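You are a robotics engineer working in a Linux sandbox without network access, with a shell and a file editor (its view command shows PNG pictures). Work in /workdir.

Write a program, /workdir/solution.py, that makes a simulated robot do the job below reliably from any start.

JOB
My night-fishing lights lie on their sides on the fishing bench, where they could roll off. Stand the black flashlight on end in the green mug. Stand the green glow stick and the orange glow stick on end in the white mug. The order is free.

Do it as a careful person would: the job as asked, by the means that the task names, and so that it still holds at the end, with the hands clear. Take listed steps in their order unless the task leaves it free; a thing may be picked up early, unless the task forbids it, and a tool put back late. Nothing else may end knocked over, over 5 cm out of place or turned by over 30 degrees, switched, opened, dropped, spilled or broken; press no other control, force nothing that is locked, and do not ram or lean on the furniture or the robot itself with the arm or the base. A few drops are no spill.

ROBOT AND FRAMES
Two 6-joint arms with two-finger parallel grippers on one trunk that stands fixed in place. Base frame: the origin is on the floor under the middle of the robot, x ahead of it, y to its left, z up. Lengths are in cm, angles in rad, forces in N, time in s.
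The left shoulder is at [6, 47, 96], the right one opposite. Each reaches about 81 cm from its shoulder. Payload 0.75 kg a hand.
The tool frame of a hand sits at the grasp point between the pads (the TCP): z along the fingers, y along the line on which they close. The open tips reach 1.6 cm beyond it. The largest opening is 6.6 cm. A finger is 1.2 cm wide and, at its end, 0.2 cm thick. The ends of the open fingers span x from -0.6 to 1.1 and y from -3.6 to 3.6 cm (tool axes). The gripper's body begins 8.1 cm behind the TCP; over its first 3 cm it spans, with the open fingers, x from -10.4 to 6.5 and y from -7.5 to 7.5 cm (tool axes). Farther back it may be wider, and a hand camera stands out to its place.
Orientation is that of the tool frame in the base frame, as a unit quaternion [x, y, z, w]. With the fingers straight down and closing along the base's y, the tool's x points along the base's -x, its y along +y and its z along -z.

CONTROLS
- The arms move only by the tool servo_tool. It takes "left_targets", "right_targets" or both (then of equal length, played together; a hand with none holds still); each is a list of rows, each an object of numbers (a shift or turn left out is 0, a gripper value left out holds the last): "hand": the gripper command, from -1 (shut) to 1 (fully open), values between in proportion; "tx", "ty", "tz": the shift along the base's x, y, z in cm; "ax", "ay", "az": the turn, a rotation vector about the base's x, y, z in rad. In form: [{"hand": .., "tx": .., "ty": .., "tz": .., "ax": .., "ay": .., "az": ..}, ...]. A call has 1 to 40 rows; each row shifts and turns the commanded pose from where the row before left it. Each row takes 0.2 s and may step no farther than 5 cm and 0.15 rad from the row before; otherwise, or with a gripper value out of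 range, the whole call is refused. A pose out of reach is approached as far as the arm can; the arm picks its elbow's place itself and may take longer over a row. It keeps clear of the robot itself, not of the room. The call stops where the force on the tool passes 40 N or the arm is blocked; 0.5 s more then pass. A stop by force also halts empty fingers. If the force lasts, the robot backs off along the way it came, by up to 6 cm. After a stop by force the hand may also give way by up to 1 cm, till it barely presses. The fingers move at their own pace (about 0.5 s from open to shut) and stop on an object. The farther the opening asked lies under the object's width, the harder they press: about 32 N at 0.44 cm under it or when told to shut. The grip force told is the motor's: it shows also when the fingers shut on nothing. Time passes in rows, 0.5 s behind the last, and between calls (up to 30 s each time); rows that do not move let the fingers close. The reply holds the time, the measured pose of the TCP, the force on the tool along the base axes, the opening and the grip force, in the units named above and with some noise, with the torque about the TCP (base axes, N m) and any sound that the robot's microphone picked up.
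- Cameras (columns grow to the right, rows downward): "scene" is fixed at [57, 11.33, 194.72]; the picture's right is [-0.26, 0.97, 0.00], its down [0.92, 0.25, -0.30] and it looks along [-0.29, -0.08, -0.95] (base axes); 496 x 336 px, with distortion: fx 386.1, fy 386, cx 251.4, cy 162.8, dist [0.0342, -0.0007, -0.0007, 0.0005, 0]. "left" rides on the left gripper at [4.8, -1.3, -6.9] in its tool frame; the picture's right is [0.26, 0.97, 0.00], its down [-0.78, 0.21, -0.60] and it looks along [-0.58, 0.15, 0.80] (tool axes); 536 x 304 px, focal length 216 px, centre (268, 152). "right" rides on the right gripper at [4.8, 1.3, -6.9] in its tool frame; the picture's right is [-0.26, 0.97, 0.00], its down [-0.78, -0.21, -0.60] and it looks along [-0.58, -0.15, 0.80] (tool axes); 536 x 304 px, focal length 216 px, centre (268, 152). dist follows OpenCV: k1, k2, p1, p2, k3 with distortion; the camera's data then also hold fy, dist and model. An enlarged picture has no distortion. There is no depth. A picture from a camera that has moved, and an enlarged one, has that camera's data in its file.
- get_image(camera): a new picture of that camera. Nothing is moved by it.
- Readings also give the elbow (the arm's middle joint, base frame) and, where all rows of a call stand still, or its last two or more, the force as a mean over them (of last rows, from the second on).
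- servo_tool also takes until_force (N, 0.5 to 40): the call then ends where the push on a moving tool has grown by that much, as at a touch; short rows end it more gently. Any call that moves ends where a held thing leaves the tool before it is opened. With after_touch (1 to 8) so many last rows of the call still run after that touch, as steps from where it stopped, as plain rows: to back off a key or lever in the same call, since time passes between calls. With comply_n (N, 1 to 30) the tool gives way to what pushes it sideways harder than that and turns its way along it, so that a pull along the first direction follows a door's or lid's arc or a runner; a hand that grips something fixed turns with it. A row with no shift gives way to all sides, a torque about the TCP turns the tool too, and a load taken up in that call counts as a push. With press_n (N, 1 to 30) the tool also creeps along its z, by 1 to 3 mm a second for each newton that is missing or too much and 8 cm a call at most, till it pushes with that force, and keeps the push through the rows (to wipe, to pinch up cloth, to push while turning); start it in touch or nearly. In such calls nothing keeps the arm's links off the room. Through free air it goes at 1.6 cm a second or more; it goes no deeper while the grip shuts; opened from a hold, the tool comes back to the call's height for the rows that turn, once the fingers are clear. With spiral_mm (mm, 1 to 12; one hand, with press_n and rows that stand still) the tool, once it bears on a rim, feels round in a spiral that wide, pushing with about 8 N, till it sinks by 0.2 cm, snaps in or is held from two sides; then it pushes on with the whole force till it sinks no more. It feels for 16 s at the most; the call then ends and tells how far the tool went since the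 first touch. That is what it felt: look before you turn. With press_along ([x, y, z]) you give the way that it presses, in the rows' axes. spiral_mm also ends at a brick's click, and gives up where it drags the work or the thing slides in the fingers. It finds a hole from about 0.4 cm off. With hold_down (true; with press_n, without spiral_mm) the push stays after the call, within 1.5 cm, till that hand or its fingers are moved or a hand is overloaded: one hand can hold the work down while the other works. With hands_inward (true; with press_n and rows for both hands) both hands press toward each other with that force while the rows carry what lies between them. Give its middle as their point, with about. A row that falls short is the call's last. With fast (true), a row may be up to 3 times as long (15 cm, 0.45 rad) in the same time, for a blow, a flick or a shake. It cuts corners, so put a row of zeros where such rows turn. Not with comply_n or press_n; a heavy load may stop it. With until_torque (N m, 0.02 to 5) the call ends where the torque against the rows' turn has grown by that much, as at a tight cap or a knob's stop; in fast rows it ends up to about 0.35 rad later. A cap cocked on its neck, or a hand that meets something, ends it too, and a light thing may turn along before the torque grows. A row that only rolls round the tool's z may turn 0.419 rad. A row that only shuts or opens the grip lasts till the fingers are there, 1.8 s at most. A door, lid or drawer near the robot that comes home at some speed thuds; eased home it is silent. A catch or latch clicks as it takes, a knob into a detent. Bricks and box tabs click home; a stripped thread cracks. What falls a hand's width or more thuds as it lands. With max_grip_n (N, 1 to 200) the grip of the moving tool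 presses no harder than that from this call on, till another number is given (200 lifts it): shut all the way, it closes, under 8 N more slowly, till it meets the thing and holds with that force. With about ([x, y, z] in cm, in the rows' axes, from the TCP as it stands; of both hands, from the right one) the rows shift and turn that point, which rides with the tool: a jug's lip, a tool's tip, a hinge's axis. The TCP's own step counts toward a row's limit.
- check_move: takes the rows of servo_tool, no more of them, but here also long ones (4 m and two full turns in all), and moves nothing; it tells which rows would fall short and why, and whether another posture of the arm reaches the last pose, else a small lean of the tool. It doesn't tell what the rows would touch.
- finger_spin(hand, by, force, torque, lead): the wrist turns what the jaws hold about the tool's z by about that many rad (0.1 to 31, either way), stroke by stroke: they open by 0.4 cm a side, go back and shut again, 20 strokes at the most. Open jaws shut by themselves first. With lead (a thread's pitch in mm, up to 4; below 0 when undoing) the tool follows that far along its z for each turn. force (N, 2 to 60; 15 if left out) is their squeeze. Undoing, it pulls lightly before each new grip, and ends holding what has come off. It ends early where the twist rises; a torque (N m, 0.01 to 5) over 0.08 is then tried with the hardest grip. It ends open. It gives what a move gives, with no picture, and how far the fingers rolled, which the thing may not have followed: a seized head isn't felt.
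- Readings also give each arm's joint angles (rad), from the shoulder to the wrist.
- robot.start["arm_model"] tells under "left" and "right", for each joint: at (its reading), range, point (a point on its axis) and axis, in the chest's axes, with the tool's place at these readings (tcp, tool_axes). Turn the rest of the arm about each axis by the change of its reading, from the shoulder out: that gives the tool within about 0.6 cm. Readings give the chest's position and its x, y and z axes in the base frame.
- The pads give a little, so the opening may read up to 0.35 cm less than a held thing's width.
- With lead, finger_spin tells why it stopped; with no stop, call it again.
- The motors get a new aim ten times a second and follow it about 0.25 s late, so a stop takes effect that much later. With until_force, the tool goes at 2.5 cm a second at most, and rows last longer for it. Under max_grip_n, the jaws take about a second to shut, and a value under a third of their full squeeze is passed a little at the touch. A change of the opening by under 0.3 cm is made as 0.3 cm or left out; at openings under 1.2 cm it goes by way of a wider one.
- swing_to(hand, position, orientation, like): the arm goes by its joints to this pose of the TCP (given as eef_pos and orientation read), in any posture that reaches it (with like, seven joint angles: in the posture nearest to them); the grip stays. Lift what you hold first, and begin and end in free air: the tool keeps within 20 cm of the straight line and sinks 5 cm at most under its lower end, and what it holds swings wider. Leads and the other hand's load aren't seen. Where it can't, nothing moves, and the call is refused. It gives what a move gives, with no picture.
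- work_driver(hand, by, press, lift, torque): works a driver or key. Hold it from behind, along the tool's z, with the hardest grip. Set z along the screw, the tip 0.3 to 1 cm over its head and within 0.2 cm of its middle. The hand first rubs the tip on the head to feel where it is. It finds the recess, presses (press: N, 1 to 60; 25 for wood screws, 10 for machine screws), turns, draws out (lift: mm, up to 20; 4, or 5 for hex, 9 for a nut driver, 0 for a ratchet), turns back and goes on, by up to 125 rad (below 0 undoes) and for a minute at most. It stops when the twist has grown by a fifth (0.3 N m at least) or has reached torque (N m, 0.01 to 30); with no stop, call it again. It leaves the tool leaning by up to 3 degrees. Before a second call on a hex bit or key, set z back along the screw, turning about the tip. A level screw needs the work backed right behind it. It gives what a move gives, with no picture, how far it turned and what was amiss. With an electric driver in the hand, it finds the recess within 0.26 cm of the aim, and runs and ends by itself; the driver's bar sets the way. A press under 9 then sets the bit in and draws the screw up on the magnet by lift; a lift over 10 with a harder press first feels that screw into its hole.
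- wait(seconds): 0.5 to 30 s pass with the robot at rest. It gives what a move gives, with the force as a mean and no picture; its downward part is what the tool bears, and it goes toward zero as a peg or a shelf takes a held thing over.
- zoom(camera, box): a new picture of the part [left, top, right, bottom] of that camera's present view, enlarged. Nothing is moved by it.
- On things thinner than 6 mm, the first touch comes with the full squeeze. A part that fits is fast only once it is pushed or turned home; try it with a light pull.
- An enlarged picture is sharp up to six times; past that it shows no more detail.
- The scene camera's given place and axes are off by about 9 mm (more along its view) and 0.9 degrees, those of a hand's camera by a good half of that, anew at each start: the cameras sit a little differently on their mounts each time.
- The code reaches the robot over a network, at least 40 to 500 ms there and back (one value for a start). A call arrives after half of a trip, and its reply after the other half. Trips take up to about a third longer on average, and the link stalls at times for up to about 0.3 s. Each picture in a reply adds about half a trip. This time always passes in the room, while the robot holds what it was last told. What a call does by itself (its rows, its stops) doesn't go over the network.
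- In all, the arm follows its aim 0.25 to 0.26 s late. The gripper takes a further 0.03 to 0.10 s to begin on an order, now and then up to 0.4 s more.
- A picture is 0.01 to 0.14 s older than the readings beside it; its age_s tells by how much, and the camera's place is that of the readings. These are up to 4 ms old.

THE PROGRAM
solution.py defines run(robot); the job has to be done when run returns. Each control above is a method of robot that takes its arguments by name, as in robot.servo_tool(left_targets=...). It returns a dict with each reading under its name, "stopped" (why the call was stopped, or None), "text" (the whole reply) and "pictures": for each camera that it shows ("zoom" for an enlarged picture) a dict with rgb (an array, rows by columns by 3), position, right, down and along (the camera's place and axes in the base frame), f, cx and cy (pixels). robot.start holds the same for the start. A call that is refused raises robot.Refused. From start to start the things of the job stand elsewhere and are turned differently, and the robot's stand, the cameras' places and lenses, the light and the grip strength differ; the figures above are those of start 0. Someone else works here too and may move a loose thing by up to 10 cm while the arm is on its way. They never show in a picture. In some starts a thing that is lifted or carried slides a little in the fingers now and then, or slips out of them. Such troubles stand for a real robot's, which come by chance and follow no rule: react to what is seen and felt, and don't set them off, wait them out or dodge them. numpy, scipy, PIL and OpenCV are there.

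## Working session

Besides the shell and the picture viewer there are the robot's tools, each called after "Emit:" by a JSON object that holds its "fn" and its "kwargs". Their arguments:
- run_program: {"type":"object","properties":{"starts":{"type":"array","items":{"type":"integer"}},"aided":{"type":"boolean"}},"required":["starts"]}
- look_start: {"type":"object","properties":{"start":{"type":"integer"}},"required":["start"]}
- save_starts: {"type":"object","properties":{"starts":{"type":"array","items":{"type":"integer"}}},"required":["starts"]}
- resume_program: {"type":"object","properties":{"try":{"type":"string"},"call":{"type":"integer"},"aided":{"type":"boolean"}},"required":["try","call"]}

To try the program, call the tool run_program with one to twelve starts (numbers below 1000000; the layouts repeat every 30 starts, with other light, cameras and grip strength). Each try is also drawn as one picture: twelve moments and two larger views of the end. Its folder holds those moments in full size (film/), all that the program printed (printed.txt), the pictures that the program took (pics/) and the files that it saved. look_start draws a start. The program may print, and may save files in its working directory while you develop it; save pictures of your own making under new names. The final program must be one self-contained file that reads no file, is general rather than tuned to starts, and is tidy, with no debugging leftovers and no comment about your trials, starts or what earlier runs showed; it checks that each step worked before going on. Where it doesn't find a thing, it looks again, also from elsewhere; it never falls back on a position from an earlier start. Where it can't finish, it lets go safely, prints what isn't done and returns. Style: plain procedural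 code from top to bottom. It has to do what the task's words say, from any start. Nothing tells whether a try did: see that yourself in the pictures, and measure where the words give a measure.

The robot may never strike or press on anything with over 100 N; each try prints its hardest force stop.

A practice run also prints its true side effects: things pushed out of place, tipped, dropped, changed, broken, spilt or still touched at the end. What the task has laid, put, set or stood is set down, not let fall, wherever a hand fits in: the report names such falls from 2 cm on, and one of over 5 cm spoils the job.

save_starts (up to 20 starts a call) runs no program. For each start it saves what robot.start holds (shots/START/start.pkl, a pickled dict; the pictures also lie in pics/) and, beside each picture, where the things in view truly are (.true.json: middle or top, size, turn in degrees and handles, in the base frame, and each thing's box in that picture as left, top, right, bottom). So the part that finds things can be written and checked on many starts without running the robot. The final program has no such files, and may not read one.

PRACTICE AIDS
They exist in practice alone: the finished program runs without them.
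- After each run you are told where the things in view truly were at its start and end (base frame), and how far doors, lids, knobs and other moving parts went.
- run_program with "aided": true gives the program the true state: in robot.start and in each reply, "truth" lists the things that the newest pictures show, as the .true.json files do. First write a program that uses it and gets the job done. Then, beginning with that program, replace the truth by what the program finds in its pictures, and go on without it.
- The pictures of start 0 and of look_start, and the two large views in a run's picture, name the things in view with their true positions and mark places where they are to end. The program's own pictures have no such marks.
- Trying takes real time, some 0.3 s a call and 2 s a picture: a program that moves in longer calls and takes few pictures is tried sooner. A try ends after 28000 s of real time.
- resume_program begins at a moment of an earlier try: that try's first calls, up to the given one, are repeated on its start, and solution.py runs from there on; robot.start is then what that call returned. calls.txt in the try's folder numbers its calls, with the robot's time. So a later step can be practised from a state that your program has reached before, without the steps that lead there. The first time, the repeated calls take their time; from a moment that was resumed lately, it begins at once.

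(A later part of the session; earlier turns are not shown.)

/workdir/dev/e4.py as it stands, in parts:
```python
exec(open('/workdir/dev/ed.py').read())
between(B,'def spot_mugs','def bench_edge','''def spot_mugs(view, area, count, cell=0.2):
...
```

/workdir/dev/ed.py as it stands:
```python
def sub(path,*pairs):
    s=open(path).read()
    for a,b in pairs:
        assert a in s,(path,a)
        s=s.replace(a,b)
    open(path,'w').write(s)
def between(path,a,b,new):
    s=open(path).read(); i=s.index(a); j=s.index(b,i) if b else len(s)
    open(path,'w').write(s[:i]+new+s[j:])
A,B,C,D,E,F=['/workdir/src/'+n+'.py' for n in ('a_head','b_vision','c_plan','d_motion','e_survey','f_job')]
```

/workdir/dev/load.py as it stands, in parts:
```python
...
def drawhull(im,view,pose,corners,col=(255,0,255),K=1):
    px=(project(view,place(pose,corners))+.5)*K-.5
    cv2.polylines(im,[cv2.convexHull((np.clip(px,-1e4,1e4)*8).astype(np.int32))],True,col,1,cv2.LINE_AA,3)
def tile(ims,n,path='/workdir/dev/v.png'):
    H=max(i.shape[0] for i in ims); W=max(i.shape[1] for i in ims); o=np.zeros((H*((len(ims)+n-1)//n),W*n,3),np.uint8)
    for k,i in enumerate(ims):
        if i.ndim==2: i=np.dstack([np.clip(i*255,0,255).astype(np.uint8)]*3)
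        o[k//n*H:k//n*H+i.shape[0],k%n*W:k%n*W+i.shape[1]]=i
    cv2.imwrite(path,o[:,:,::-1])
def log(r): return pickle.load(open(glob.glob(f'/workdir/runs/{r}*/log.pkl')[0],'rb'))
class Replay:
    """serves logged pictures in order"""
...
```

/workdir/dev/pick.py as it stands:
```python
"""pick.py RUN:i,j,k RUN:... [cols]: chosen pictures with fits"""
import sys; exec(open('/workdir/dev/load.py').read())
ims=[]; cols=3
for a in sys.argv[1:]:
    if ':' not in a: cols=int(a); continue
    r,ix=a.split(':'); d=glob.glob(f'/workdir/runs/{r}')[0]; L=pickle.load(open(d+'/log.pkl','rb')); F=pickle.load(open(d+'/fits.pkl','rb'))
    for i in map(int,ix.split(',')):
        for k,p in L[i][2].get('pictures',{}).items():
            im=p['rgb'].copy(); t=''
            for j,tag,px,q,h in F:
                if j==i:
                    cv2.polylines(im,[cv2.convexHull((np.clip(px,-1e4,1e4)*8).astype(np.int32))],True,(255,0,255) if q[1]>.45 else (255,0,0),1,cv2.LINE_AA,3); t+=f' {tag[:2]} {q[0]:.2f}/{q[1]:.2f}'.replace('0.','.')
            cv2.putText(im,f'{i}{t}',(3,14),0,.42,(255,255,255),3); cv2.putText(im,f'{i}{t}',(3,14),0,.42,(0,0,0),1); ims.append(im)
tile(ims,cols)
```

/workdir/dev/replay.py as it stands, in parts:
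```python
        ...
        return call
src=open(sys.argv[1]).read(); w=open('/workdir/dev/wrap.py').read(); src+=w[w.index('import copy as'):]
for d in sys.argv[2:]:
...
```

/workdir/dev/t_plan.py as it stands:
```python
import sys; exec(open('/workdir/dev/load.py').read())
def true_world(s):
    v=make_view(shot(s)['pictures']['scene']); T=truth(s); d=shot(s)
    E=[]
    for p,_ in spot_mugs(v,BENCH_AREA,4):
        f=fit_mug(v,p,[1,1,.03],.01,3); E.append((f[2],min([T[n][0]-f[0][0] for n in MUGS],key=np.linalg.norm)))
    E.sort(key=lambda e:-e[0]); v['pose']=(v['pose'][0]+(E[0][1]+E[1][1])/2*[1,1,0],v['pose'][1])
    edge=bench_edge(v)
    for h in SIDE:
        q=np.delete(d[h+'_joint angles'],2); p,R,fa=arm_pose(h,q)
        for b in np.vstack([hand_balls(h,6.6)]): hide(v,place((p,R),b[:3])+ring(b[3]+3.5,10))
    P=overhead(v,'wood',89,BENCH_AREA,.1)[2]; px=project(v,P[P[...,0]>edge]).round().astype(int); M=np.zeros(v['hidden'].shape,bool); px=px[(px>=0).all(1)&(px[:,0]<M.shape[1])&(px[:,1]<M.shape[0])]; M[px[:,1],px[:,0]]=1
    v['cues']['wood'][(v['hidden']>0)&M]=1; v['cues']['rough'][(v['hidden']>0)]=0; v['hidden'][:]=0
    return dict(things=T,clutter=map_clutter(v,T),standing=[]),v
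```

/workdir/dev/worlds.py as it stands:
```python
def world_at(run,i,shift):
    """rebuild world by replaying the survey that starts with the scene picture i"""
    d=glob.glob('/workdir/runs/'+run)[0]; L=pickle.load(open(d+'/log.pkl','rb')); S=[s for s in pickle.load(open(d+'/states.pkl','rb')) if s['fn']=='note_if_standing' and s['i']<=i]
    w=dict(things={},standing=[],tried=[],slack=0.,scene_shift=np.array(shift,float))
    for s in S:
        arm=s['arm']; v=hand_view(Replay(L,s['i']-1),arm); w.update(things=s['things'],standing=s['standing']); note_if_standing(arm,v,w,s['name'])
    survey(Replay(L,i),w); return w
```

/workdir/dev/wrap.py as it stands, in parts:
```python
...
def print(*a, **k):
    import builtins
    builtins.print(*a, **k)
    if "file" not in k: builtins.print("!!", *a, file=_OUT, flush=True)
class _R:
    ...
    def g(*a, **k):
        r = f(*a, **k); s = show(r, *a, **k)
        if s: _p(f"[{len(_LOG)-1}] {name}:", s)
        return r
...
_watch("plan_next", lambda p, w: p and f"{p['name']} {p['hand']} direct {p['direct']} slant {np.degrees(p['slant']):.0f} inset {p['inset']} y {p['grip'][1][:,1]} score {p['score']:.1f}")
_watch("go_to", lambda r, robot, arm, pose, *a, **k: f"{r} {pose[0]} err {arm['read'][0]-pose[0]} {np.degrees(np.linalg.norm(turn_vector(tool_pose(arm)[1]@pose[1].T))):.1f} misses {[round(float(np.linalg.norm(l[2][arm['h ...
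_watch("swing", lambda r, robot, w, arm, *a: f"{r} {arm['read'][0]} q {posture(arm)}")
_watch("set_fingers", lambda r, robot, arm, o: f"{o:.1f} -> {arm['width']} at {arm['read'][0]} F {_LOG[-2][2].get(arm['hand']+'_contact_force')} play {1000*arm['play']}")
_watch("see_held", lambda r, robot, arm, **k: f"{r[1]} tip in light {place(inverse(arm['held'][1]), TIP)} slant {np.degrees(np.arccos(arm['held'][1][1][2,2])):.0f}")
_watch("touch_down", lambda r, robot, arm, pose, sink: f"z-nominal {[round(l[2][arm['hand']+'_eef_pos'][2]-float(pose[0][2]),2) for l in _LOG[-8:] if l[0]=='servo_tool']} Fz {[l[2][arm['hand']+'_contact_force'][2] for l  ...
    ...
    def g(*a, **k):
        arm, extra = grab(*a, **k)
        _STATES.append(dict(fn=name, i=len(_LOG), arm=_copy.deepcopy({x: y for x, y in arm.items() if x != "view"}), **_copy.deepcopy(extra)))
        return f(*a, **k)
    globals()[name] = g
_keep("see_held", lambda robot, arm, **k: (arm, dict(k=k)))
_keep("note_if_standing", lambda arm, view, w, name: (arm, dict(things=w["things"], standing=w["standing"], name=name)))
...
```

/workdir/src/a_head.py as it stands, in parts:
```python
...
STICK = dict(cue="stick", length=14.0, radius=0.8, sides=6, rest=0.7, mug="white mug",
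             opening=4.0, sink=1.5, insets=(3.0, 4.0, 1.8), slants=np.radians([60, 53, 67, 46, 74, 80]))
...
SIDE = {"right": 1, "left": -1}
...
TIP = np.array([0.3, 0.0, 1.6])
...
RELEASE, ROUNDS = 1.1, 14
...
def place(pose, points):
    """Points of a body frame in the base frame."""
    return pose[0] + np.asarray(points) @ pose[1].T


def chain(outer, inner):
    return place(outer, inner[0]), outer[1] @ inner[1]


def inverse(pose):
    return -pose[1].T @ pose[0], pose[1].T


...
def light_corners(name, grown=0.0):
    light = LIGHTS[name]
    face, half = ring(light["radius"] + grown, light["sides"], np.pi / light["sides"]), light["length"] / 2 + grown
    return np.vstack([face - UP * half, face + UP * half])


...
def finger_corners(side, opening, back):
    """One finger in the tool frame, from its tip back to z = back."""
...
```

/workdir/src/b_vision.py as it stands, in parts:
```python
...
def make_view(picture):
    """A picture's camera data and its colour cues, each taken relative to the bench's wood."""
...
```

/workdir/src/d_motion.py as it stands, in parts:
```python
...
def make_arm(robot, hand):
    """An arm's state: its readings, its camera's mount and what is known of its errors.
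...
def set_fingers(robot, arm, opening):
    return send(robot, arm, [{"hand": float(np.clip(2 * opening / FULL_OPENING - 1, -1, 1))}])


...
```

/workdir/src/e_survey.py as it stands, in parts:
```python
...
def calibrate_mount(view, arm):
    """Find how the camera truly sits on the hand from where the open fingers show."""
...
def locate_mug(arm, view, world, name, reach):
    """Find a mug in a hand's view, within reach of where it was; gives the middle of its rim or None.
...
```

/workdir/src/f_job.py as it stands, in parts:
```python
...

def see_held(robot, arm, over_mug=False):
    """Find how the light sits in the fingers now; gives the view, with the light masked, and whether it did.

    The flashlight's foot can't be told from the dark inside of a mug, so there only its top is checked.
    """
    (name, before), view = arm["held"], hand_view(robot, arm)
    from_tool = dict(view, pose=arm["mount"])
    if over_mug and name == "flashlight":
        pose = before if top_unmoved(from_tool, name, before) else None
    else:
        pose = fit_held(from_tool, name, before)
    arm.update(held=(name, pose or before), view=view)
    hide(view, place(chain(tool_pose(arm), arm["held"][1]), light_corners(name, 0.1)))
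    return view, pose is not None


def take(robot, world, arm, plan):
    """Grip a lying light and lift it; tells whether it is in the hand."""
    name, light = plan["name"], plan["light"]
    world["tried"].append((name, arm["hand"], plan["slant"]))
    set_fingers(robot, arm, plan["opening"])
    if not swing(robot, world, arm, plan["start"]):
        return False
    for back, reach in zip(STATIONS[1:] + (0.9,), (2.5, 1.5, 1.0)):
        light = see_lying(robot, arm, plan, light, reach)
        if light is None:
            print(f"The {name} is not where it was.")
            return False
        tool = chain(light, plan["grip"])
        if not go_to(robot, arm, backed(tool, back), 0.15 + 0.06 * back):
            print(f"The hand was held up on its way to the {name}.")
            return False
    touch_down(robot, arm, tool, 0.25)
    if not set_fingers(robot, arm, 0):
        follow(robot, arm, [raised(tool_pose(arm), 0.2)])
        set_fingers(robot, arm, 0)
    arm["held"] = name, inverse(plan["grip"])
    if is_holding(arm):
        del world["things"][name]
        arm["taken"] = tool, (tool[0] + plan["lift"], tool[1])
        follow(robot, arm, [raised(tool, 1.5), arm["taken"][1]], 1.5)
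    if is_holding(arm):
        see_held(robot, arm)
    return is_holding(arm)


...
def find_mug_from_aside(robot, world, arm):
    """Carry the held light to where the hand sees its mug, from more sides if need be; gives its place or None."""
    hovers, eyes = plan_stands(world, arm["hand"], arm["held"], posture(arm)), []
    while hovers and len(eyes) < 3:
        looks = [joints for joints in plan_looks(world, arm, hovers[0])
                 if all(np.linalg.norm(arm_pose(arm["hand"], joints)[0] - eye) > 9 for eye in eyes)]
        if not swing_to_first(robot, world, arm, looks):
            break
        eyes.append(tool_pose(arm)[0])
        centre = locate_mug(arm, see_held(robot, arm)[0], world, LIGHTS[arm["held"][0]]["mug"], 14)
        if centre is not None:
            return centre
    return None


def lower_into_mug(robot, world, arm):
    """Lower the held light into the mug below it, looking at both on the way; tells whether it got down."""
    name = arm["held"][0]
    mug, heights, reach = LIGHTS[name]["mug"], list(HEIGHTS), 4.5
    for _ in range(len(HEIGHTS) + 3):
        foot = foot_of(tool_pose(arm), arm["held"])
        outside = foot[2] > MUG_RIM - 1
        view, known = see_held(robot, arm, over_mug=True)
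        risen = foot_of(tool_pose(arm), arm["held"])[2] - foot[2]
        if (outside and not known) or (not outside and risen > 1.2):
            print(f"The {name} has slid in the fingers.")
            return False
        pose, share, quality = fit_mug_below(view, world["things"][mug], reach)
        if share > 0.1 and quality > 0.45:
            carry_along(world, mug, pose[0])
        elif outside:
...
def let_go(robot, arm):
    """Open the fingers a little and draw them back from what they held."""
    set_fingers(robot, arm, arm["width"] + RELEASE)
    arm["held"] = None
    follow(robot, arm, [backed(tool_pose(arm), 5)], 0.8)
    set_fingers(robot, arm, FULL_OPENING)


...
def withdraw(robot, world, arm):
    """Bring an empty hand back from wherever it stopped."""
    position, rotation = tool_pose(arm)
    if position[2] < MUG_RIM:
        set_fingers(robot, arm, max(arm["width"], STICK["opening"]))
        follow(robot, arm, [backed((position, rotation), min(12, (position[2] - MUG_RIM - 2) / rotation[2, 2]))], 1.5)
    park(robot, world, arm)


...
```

```bash
cd /workdir && python - <<'EOF'
exec(open('dev/ed.py').read())
sub(F,('set_fingers(robot, arm, max(arm["width"], STICK["opening"]))','set_fingers(robot, arm, arm["width"] + RELEASE)'))
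EOF
grep -n -E "plan_next|!!" runs/011_start6/dev.txt | cut -c1-150; awk '/plan_next: flashlight/{f=1} f' runs/011_start6/dev.txt | grep -v -E "fit_light|fit_mug:" | sed -n 7,48p | cut -c1-190
```

```text
10:[11] plan_next: flashlight right direct True slant 52 inset 1.8 y [0. 1. 0.] score 5.0
65:!! The flashlight did not get into the green mug.
86:!! The flashlight has slid in the fingers.
106:!! The flashlight has slid in the fingers.
144:[82] plan_next: green stick right direct True slant 67 inset 3.0 y [0. 1. 0.] score 4.7
200:[123] plan_next: orange stick left direct True slant 80 inset 3.0 y [-0.18  0.98  0.  ] score 3.9
298:!! The flashlight stands in the green mug.
299:!! The green stick stands in the white mug.
300:!! The orange stick stands in the white mug.
[22] touch_down: z-nominal [5.4, 2.09, 0.81, -0.05, -0.24, -0.33] Fz [6.7, 6.3, 6.3, -4.0]
[23] set_fingers: 0.0 -> 3.77 at [ 38.74 -33.77  89.92] F [-8.5, 0.1, -4.0] play [ 4.   19.74 10.    4.    4.    1.61]
[25] see_held: True tip in light [ 0.51 -0.25 -4.  ] slant 38
[26] swing: True [ 39.33 -18.48 111.16] q [ 0.88 -0.06  1.59 -0.43  1.13 -2.38]
[27] see_held: True tip in light [ 0.32 -0.21 -2.73] slant 19
[27] locate_mug: [ 49.44 -24.23  97.9 ] twist [-0.84 -0.72 -0.62]
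[28] swing: True [ 49.02 -24.43 109.64] q [ 0.56  0.26  1.15 -0.19  1.46 -2.59]
[29] see_held: True tip in light [ 0.32 -0.21 -2.73] slant 19
[29] fit_mug_below: mug [ 49.86 -24.25  97.91] z[-0. -0.  1.] q [0.27 0.72]
[32] go_to: True [ 49.43 -24.15 108.8 ] err [ 0.    0.06 -0.04] 0.2 misses [0.34, 0.26, 0.08]
[33] see_held: True tip in light [ 0.32 -0.21 -2.73] slant 19
[33] fit_mug_below: mug [ 49.85 -24.22  97.91] z[-0. -0.  1.] q [0.23 0.71]
[36] go_to: True [ 49.41 -24.12 104.81] err [ 0.04  0.09 -0.11] 0.5 misses [0.97, 0.76, 0.15]
[37] see_held: False tip in light [ 0.32 -0.21 -2.73] slant 19
[37] fit_mug_below: mug [ 48.6  -24.04  97.92] z[0. 0. 1.] q [0.11 0.94]
[40] go_to: True [ 48.16 -23.95 104.79] err [-0.02  0.02 -0.25] 0.6 misses [0.43, 0.39, 0.26]
[41] see_held: False tip in light [ 0.32 -0.21 -2.73] slant 19
[41] fit_mug_below: mug [ 48.95 -23.39  97.91] z[-0. -0.  1.] q [0.09 0.21]
[43] go_to: False [ 48.16 -23.95  99.51] err [-0.02 -0.11  3.48] 1.3 misses [2.96, 3.48]
!! The flashlight did not get into the green mug.
[43] lower_into_mug: False
[45] swing: True [ 43.53 -35.74 111.82] q [ 0.35 -0.1   1.53 -0.13  1.39 -2.79]
[46] see_held: True tip in light [ 0.25 -0.19 -2.72] slant 19
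[46] locate_mug: [ 50.77 -25.    97.67] twist [-1.66  0.44 -0.93]
[47] swing: True [ 50.12 -24.85 108.97] q [ 0.58  0.35  1.03 -0.28  1.57 -2.31]
[48] see_held: False tip in light [ 0.25 -0.19 -2.72] slant 19
!! The flashlight has slid in the fingers.
[48] lower_into_mug: False
[50] swing: True [ 42.31 -34.71 111.66] q [ 0.44 -0.08  1.52 -0.23  1.46 -2.41]
[51] see_held: True tip in light [ 0.24 -0.18 -2.71] slant 19
[51] locate_mug: [ 50.84 -25.13  97.58] twist [-1.8   0.81 -0.98]
[52] swing: True [ 50.38 -24.66 108.86] q [ 0.6   0.47  0.85 -0.35  1.75 -1.93]
[53] see_held: False tip in light [ 0.24 -0.18 -2.71] slant 19
!! The flashlight has slid in the fingers.
[53] lower_into_mug: False
[55] swing: True [ 39.37 -30.92 111.4 ] q [ 0.62 -0.03  1.47 -0.32  1.61 -1.85]
[56] see_held: True tip in light [ 0.26 -0.18 -2.56] slant 19
[56] locate_mug: [ 50.05 -25.36  97.36] twist [-3.1  -0.65 -1.38]
[57] swing: True [ 49.61 -25.08 113.4 ] q [ 0.56  0.39  0.8  -0.23  1.75 -2.38]
[58] see_held: True tip in light [ 0.26 -0.18 -2.56] slant 19
[58] fit_mug_below: mug [ 49.81 -24.9   97.37] z[0. 0. 1.] q [0.23 0.73]
[61] go_to: True [ 49.36 -24.67 108.25] err [ 0.02 -0.08 -0.04] 0.3 misses [0.33, 0.26, 0.09]
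```

```bash
cd /workdir && python dev/pick.py 011_start6:19,25,27,29,33,37,41,46,48,58,62,66; python - <<'EOF'
exec(open('/workdir/dev/load.py').read())
L=log('011_start6')
for i in range(17,78):
    T=L[i][2].get('truth')
    if T is None or not L[i][2].get('pictures'): continue
    T=T['things'] if isinstance(T,dict) else T
    print(i,[(t['name'][:3],t['centre'],t['size'],t['yaw']) for t in T if t['name']=='flashlight' or t['name']=='mug' and t['centre'][1]<-10])
EOF
```

```text
18 [('fla', [37.7, -30.4, 90.0], [10.0, 4.0, 4.0], -70.0), ('mug', [49.9, -22.7, 92.7], [11.6, 7.8, 9.5], 77.0)]
25 [('fla', [38.0, -30.3, 103.5], [10.0, 4.0, 4.0], -70.0), ('mug', [49.9, -22.7, 92.7], [11.6, 7.8, 9.5], 77.0)]
27 [('fla', [38.6, -19.2, 107.6], [10.0, 4.0, 4.0], 24.0), ('mug', [49.9, -22.7, 92.7], [11.6, 7.8, 9.5], 77.0)]
29 [('fla', [47.3, -24.7, 106.5], [10.0, 4.0, 4.0], 4.0), ('mug', [49.9, -22.7, 92.7], [11.6, 7.8, 9.5], 77.0)]
33 [('fla', [47.7, -24.4, 105.6], [10.0, 4.0, 4.0], 5.0), ('mug', [49.9, -22.7, 92.7], [11.6, 7.8, 9.5], 77.0)]
37 [('fla', [47.3, -24.4, 102.0], [10.0, 4.0, 4.0], 4.0), ('mug', [49.2, -22.6, 93.2], [11.6, 7.8, 9.5], 78.0)]
41 [('fla', [45.9, -24.3, 101.8], [10.0, 4.0, 4.0], 4.0), ('mug', [48.4, -22.6, 93.6], [11.6, 7.8, 9.5], 78.0)]
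46 [('fla', [41.3, -36.0, 109.3], [10.0, 4.0, 4.0], 4.0), ('mug', [49.8, -22.6, 92.7], [11.6, 7.8, 9.5], 81.0)]
48 [('fla', [48.0, -24.6, 106.5], [10.0, 4.0, 4.0], -11.0), ('mug', [49.8, -22.6, 92.7], [11.6, 7.8, 9.5], 81.0)]
51 [('fla', [40.1, -34.3, 109.1], [10.0, 4.0, 4.0], -13.0), ('mug', [49.8, -22.6, 92.7], [11.6, 7.8, 9.5], 81.0)]
53 [('fla', [48.6, -23.6, 106.4], [10.0, 4.0, 4.0], -34.0), ('mug', [49.8, -22.6, 92.7], [11.6, 7.8, 9.5], 81.0)]
56 [('fla', [37.5, -29.8, 108.9], [10.0, 4.0, 4.0], -37.0), ('mug', [49.8, -22.6, 92.7], [11.6, 7.8, 9.5], 81.0)]
58 [('fla', [47.5, -24.7, 110.9], [10.0, 4.0, 4.0], -13.0), ('mug', [49.8, -22.6, 92.7], [11.6, 7.8, 9.5], 81.0)]
62 [('fla', [47.3, -24.5, 105.7], [10.0, 4.0, 4.0], -13.0), ('mug', [49.8, -22.6, 92.7], [11.6, 7.8, 9.5], 81.0)]
65 [('fla', [47.1, -24.0, 101.9], [10.0, 4.0, 4.0], -13.0), ('mug', [49.8, -22.6, 92.7], [11.6, 7.8, 9.5], 81.0)]
75 [('fla', [50.6, -24.6, 93.7], [10.0, 4.0, 4.0], -119.0), ('mug', [49.9, -22.6, 92.7], [11.6, 7.8, 9.5], 80.0)]
77 [('fla', [50.6, -24.6, 93.7], [10.0, 4.0, 4.0], -119.0), ('mug', [49.9, -22.6, 92.7], [11.6, 7.8, 9.5], 80.0)]
```

View /workdir/dev/v.png

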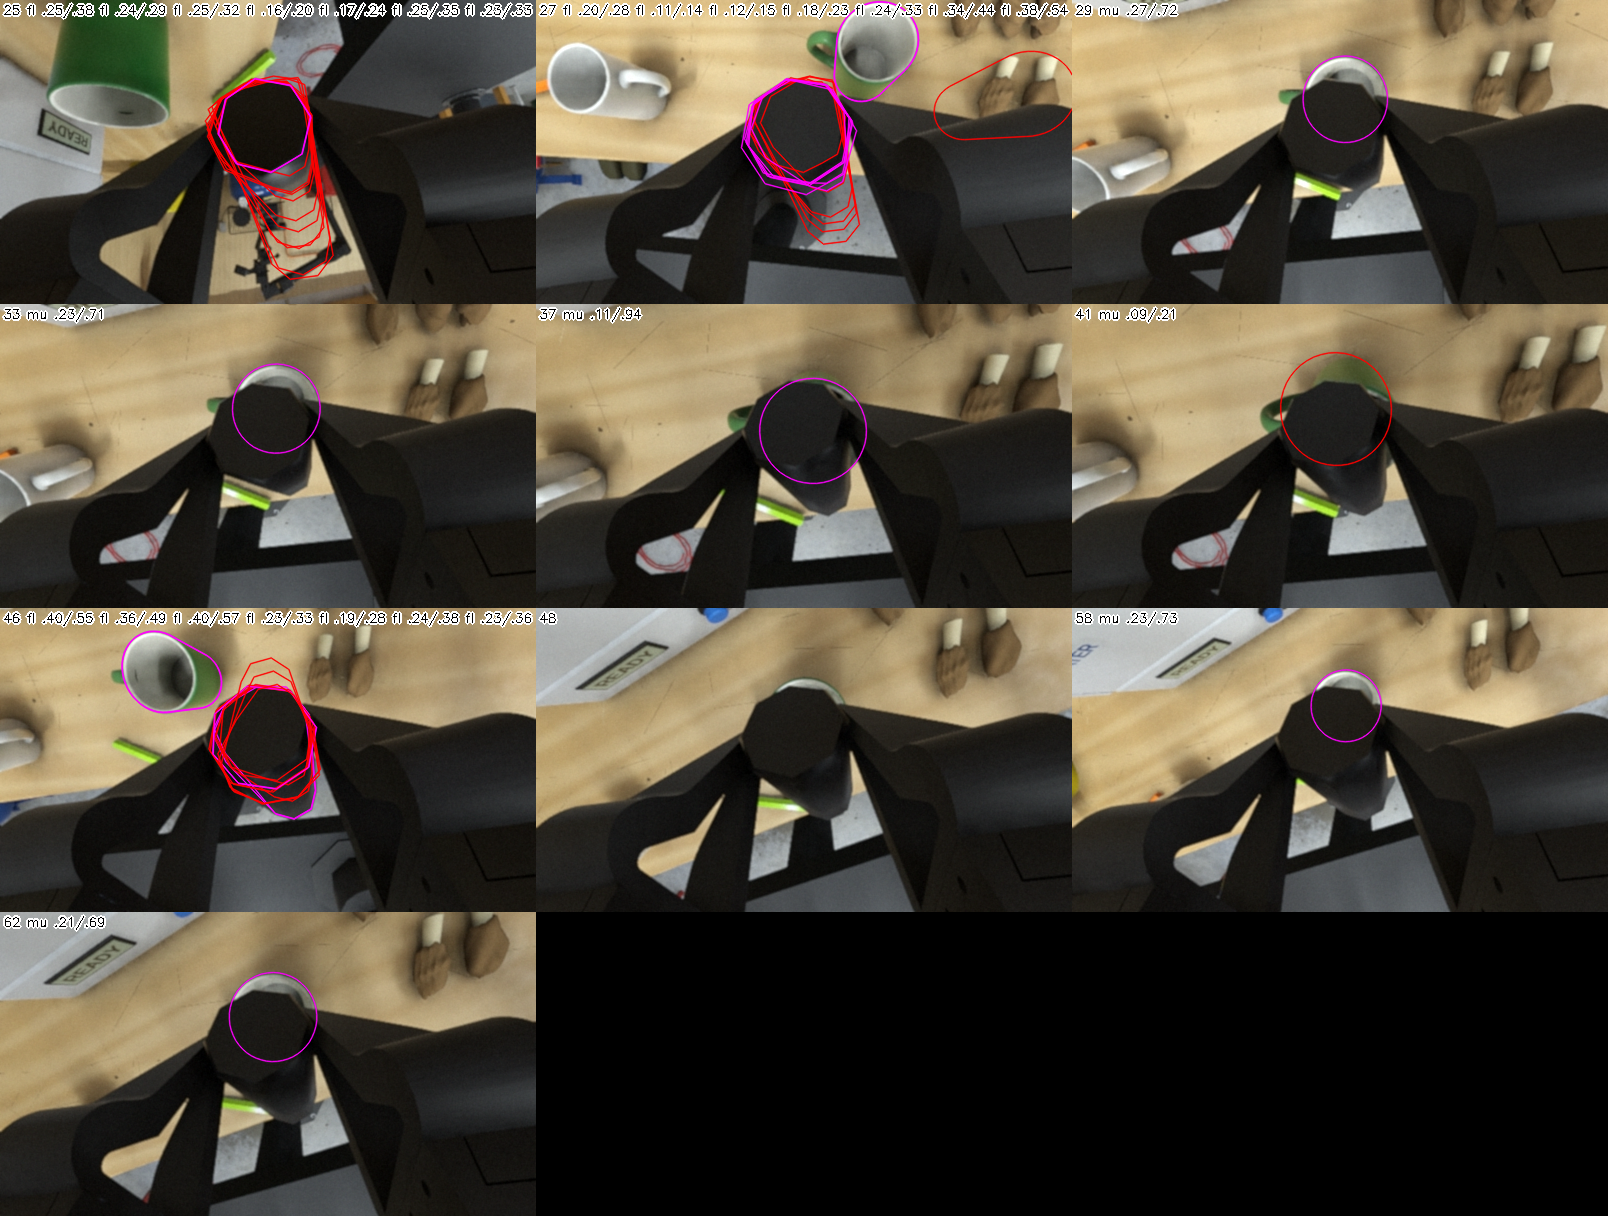

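```bash
cd /workdir && cat > dev/t_held.py <<'EOF'
"""t_held.py RUNGLOB f|s a b [aside]: replay see_held chains (each chain starts from the planned grip)"""
import sys; exec(open('/workdir/dev/load.py').read())
ims=[]; _fl=fit_light; got=[]
def fit_light(*a):
    r=_fl(*a); got.append(r); return r
for d in sorted(glob.glob('/workdir/runs/'+sys.argv[1])):
    L=pickle.load(open(d+'/log.pkl','rb')); held=None; last=0; S=pickle.load(open(d+'/states.pkl','rb'))
    for s,nx in zip(S,S[1:]+[dict(fn='')]):
        if s['fn']!='see_held' or (s['arm']['held'][0]=='flashlight')!=(sys.argv[2]=='f'): continue
        arm=s['arm']; first=any(l[0]=='servo_tool' and any('hand' in r for r in list(l[1].values())[0]) for l in L[last:s['i']]); last=s['i']
        if not first: arm['held']=held
        aside=nx['fn']=='locate_mug' and nx['i']==s['i']+1
        got.clear(); v,known=see_held(Replay(L,s['i']),arm,aside); held=arm['held']
        if len(sys.argv)>5 and not aside and known: continue
        if len(sys.argv)>5 and first: continue
        im=v['rgb'].copy()
        if sys.argv[2]=='f': im=(255*(im/255.)**.7).astype(np.uint8)
        drawhull(im,dict(v,pose=arm['mount']),held[1],light_corners(held[0]),(255,0,255) if known else (255,0,0))
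        im=im[40:250,178:358].copy() if sys.argv[2]=='f' else im[10:230,205:335].copy()
        t=place(inverse(held[1]),TIP)
        for k,txt in enumerate([d.split('/')[-1].replace('_start','/')[1:]+f":{s['i']} {np.degrees(np.arccos(held[1][1][2,2])):.0f} {t[2]:.1f}"]+[f"{g[1]:.2f} {g[2]:.2f}" for g in got[:1]+sorted(got[1:],key=lambda g:-g[1]-g[2])[:1]]):
            cv2.putText(im,txt,(3,12+13*k),0,.42,(0,0,0),3); cv2.putText(im,txt,(3,12+13*k),0,.42,(255,255,0),1)
        ims.append(im)
tile(ims[int(sys.argv[3]):int(sys.argv[4])],9 if sys.argv[2]=='f' else 12); print(len(ims))
EOF
python - <<'EOF'
exec(open('dev/ed.py').read())
sub(F,('def see_held(robot, arm, over_mug=False):','def see_held(robot, arm, over_wood=False):'),
("The flashlight's foot can't be told from the dark inside of a mug, so there only its top is checked.","The flashlight's foot can't be told from a dark background, so unless it is over wood only its top is checked."),
('if over_mug and name == "flashlight":','if name == "flashlight" and not over_wood:'),
('locate_mug(arm, see_held(robot, arm)[0],','locate_mug(arm, see_held(robot, arm, True)[0],'),
('see_held(robot, arm, over_mug=True)','see_held(robot, arm)'))
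sub('dev/wrap.py',('lambda r, robot, arm, **k: f"{r[1]} tip','lambda r, robot, arm, *a: f"{r[1]} tip'),('lambda robot, arm, **k: (arm, dict(k=k))','lambda robot, arm, *a: (arm, {})'))
EOF
python dev/t_held.py '01[01]*' f 0 45 aside
```

```text
19
```

View /workdir/dev/v.png

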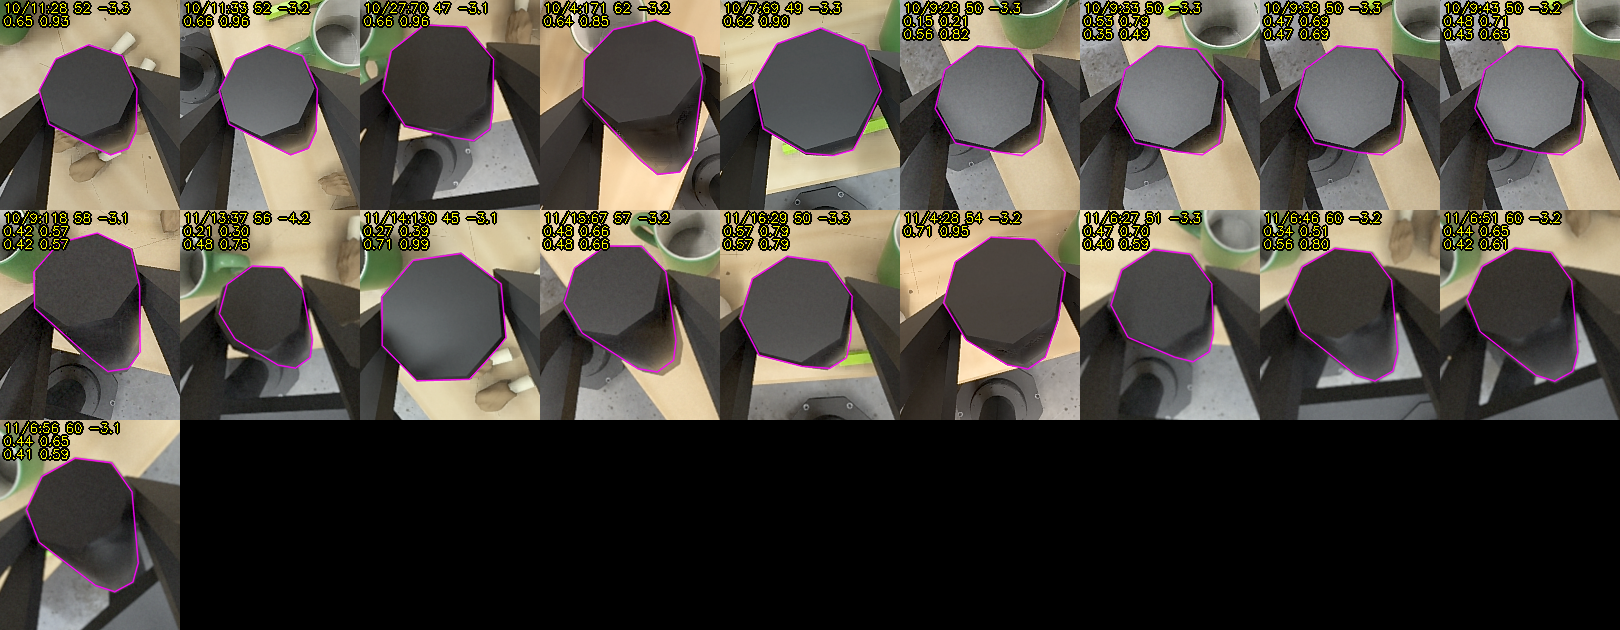

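```bash
cd /workdir && awk '/plan_next: flashlight/{f=1} f' runs/011_start13/dev.txt | grep -v -E "fit_mug:" | grep -v "fit_light: flashlight \[ *-\?[0-9]\.[0-9]* " | sed -n 1,45p | cut -c1-170; python dev/pick.py 011_start13:27,31,35,37,39,43
```

```text
[11] plan_next: flashlight right direct True slant 52 inset 1.8 y [0. 1. 0.] score 5.0
[12] set_fingers: 6.6 -> 6.6 at [ 29.47 -46.86 116.06] F [11.9, 0.8, 8.0] play [ 4. 16. 10.  4.  4.  4.]
[13] swing: True [ 35.54 -44.39 101.44] q [-0.32 -0.09  1.98  0.63  1.54 -2.01]
[14] fit_light: flashlight [ 34.13 -33.77  88.95] z[-0.02  1.    0.01] q [0.44 0.44]
!! The flashlight is not where it was.
[15] swing: True [ 30.03 -46.82 116.41] q [ 0.01 -0.35  1.57 -0.01  1.89  0.01]
[21] survey: {'green mug': ([ 44.49, -21.57,  97.5 ]), 'white mug': ([45.88,  5.28, 97.5 ]), 'flashlight': ([ 35.53, -31.55,  89.9 ]), 'orange stick': ([46.  , 18.31, 88.
[21] plan_next: flashlight right direct True slant 57 inset 1.8 y [0. 1. 0.] score 4.7
[22] set_fingers: 6.6 -> 6.6 at [ 29.99 -46.76 116.63] F None play [ 4. 16. 10.  4.  4.  4.]
[23] swing: True [ 34.98 -43.11 102.04] q [-0.25 -0.14  1.99  0.58  1.52 -1.91]
[24] fit_light: flashlight [ 33.95 -33.82  89.16] z[-0.09  1.    0.01] q [0.53 0.53]
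[25] go_to: True [ 34.67 -41.42  95.92] err [ 0.1   0.07 -0.06] 0.1 misses [0.14]
[26] fit_light: flashlight [ 33.89 -32.91  88.8 ] z[-0.04  1.    0.01] q [0.61 0.61]
[27] go_to: True [ 34.12 -38.36  92.17] err [0.18 0.1  0.14] 0.5 misses [0.25]
[28] fit_light: flashlight [ 33.72 -32.46  88.61] z[-0.08  0.99 -0.07] q [0.95 0.95]
[29] go_to: True [ 34.06 -36.75  90.49] err [0.1  0.04 0.08] 0.2 misses [0.13]
[32] touch_down: z-nominal [6.13, 2.58, 0.84, -0.1, -0.32, -0.33] Fz [7.1, 7.2, 7.8, -2.9]
[33] set_fingers: 0.0 -> 3.77 at [ 33.94 -36.21  89.44] F [-7.5, -0.3, -2.9] play [ 4.   16.   10.    4.    4.    3.89]
[35] see_held: True tip in light [ 1.25 -0.4  -3.25] slant 51
[36] swing: True [ 37.65 -33.85 110.31] q [ 0.51 -0.4   1.93 -0.23  1.07 -2.72]
[37] see_held: True tip in light [ 1.23 -0.33 -3.35] slant 51
[37] locate_mug: [ 43.84 -21.96  97.76] twist [ 1.19 -1.1   0.78]
[38] swing: True [ 43.43 -21.72 109.66] q [ 0.84 -0.1   1.81 -0.81  0.88 -2.01]
[39] see_held: True tip in light [ 1.23 -0.33 -3.35] slant 51
[39] fit_mug_below: mug [ 43.7  -21.47  97.8 ] z[-0. -0.  1.] q [0.36 0.92]
[41] go_to: True [ 43.55 -21.55 108.61] err [ 0.13 -0.09 -0.07] 0.4 misses [0.41, 0.18]
[42] see_held: True tip in light [ 1.23 -0.33 -3.35] slant 51
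[42] fit_mug_below: mug [ 43.65 -21.4   97.8 ] z[-0. -0.  1.] q [0.38 0.93]
[44] go_to: True [ 43.5  -21.47 104.61] err [ 0.06 -0.08 -0.01] 0.1 misses [0.57, 0.1]
[45] see_held: True tip in light [ 1.23 -0.33 -3.35] slant 51
[45] fit_mug_below: mug [ 43.36 -21.12  97.78] z[-0.  0.  1.] q [0.33 0.85]
[47] go_to: True [ 43.2  -21.19 104.67] err [-0.12  0.15  0.03] 0.1 misses [0.4, 0.2]
[48] see_held: True tip in light [ 1.23 -0.33 -3.35] slant 51
[48] fit_mug_below: mug [ 43.41 -21.05  97.8 ] z[-0. -0.  1.] q [0.29 0.8 ]
[50] go_to: True [ 43.26 -21.13  99.31] err [-0.05 -0.12 -0.11] 0.4 misses [0.38, 0.17]
[54] touch_down: z-nominal [6.09, 0.59, 0.59, 0.01, -0.07, -0.1, -0.1] Fz [6.2, 6.6, 8.5, -3.5]
[54] lower_into_mug: True
[55] set_fingers: 4.9 -> 4.85 at [ 43.24 -21.15  98.55] F [-1.0, -3.6, -3.5] play [ 2.43 16.    7.31  3.01  4.32  2.79]
[57] set_fingers: 6.6 -> 6.58 at [ 39.48 -21.3  101.77] F [9.6, 11.4, -2.2] play [ 2.43 16.    7.31  3.01  4.32  2.79]
[58] locate_mug: [ 43.19 -20.27  98.2 ] twist [ 2.55 -2.79  2.46]
[58] fit_light: flashlight [ 43.   -20.17  94.23] z[ 0.01  0.22 -0.98] q [0.51 0.51]
[58] note_if_standing: True
[60] swing: True [ 30.29 -47.02 116.74] q [ 0.02 -0.3   1.52 -0.02  1.96  0.03]
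[66] survey: {'green mug': ([ 44.51, -21.6 ,  97.5 ]), 'white mug': ([45.9,  5.3, 97.5]), 'flashlight': ([ 44.32, -21.51,  93.53]), 'orange stick': ([46.  , 18.31, 88.7 ]
[66] plan_next: orange stick left direct True slant 67 inset 3.0 y [0. 1. 0.] score 4.7
```

View /workdir/dev/v.png

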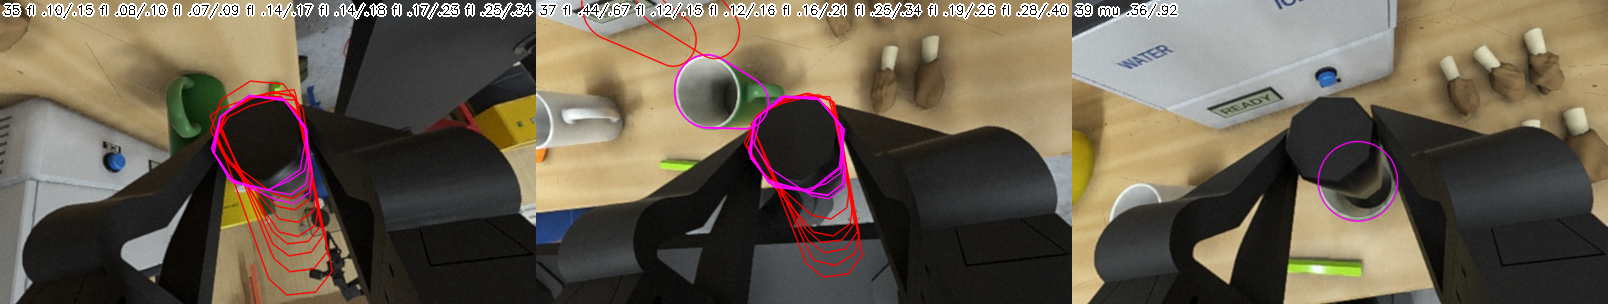

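```bash
cd /workdir && grep -h calibrate_scene runs/011*/dev.txt; grep -E "plan_next|!!" runs/011_start14/dev.txt | cut -c1-120;  grep -B3 "not where" runs/011_start14/dev.txt | cut -c1-150; cat > dev/t_mount.py <<'EOF'
import sys; exec(open('/workdir/dev/load.py').read())
ims=[]
for r in sys.argv[1:]:
    L=log(r); rb=Replay(L)
    for hand in SIDE:
        arm=make_arm(rb,hand); v=make_view(L[0][2]['pictures'][hand]); calibrate_mount(v,arm); v['pose']=chain(arm['read'],arm['mount']); im=v['rgb'].copy()
        for s in (-1,1): drawhull(im,v,arm['read'],finger_corners(s,arm['width'],-2.5))
        print(r,hand,arm['mount_fit'],arm['mount'][0]-arm['given_mount'][0]); ims.append(im)
tile(ims,2,'/workdir/dev/v1.png')
EOF
python dev/t_mount.py 011_start13; python dev/pick.py 011_start13:14,24,26,28 011_start14:$(grep -B1 "not where" runs/011_start14/dev.txt | grep -o '^\[[0-9]*' | tr -d '[' | paste -sd,)
```

```text
[11] calibrate_scene: True [-1.17  0.99  0.  ] [np.float64(0.99), np.float64(0.69)]
[11] calibrate_scene: True [ 1.66 -2.24  0.  ] [np.float64(0.98), np.float64(0.94)]
[11] calibrate_scene: True [ 2.34 -1.52  0.  ] [np.float64(0.99), np.float64(0.92)]
[12] calibrate_scene: True [0.72 0.95 0.  ] [np.float64(0.96), np.float64(0.91)]
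[11] calibrate_scene: True [-3.4   3.08  0.  ] [np.float64(0.95), np.float64(0.79)]
[11] calibrate_scene: True [ 0.33 -2.33  0.  ] [np.float64(0.96), np.float64(0.97)]
[11] plan_next: orange stick left direct True slant 60 inset 3.0 y [0. 1. 0.] score 5.0
[55] plan_next: green stick left direct True slant 60 inset 3.0 y [0.18 0.98 0.  ] score 4.3
!! The white mug doesn't show below the green stick.
[113] plan_next: flashlight right direct True slant 47 inset 1.8 y [-0.18  0.98  0.  ] score 3.1
[153] plan_next: flashlight right direct True slant 62 inset 1.8 y [-0.5   0.87  0.  ] score 1.2
!! The flashlight is not where it was.
[162] plan_next: flashlight right direct True slant 62 inset 1.8 y [-0.5   0.87  0.  ] score 0.8
!! The flashlight is not where it was.
!! The flashlight stands in the green mug.
!! The green stick stands in the white mug.
!! The orange stick stands in the white mug.
[154] set_fingers: 6.6 -> 6.6 at [ 30.32 -47.11 116.76] F None play [ 1.95 16.    8.68  2.95  3.15  4.93]
[155] swing: True [ 49.56 -34.5  100.33] q [ 0.12  0.01  1.89  0.56  0.75 -0.05]
[156] fit_light: flashlight [ 62.35 -28.    89.9 ] z[ 1.    0.01 -0.01] q [0.31 0.31]
!! The flashlight is not where it was.
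--
[163] set_fingers: 6.6 -> 6.6 at [ 29.74 -47.24 116.61] F None play [ 1.95 16.    8.68  2.95  3.15  4.93]
[164] swing: True [ 49.66 -34.56 100.19] q [ 0.11  0.02  1.89  0.58  0.75 -0.07]
[165] fit_light: flashlight [ 62.38 -28.05  89.91] z[ 1. -0.  0.] q [0.31 0.31]
!! The flashlight is not where it was.
011_start13 right 0.9929577464788732 [ 0.72  0.49 -0.86]
011_start13 left 0.6923076923076923 [ 0.43 -0.36 -0.2 ]
```

View /workdir/dev/v.png

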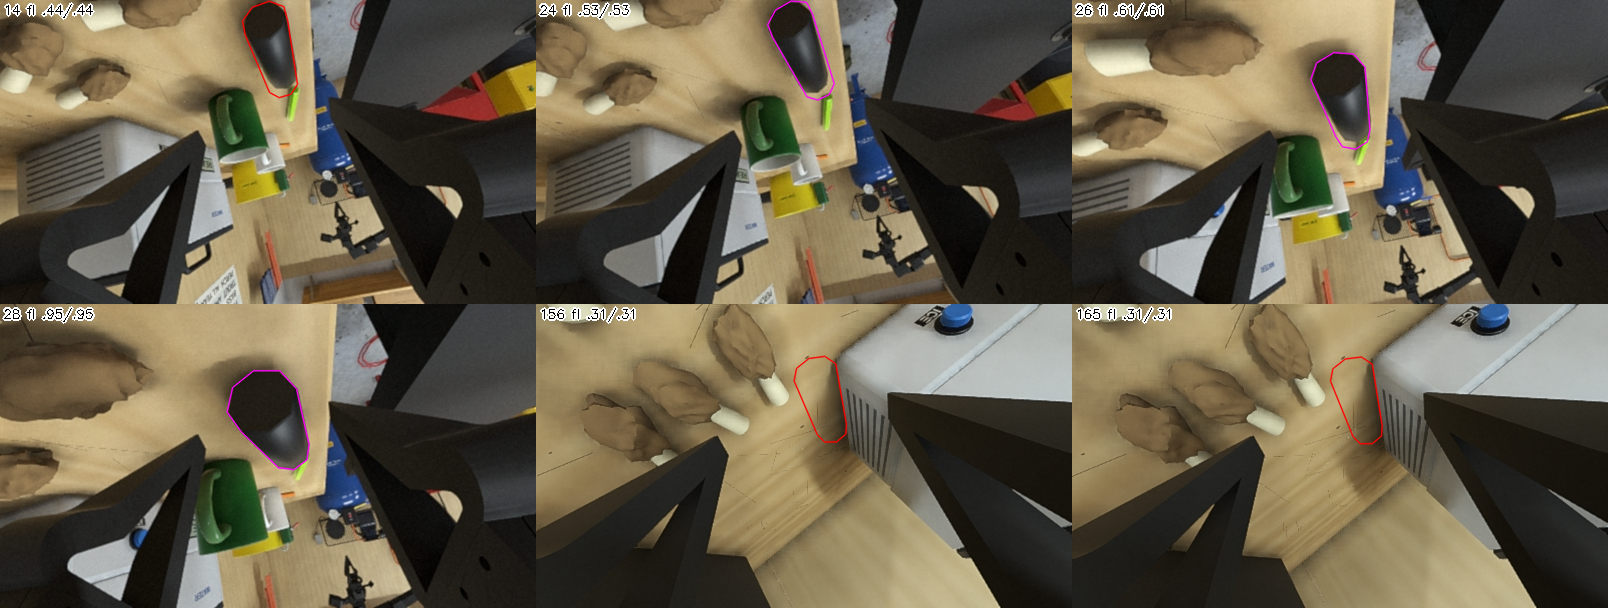

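```bash
cd /workdir && python - <<'EOF'
exec(open('/workdir/dev/load.py').read())
L=log('011_start13'); F=pickle.load(open('runs/011_start13/fits.pkl','rb')); ims=[]
for i in (14,26):
    p=L[i][2]['pictures']['right']; v=make_view(p); px=[f for f in F if f[0]==i][0][2]; c=px.mean(0).astype(int); x0,y0=c[0]-60,max(c[1]-60,0)
    for im in (p['rgb'].copy(),np.dstack([v['cues']['flashlight']*255]*3).astype(np.uint8)):
        im=cv2.resize(im[y0:y0+120,x0:x0+120],None,fx=3,fy=3,interpolation=cv2.INTER_CUBIC)
        cv2.polylines(im,[cv2.convexHull((((px-[x0,y0]+.5)*3-.5)*8).astype(np.int32))],True,(255,0,255),1,cv2.LINE_AA,3); ims.append(im)
L=log('011_start14'); F=pickle.load(open('runs/011_start14/fits.pkl','rb'))
for i,tag,px,q,h in F:
    if 146<i<=153 and tag=='flashlight' and L[i][0]=='zoom':
        p=L[i][2]['pictures']['zoom']; v=make_view(p); print(i,q)
        for im in (p['rgb'].copy(),np.dstack([v['cues']['flashlight']*255]*3).astype(np.uint8)):
            cv2.polylines(im,[cv2.convexHull((px*8).astype(np.int32))],True,(255,0,255),1,cv2.LINE_AA,3); ims.append(im[:,68:428])
tile(ims,4)
EOF
```

```text
153 (np.float64(0.6666666666666666), np.float64(0.6666666666666666))
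```

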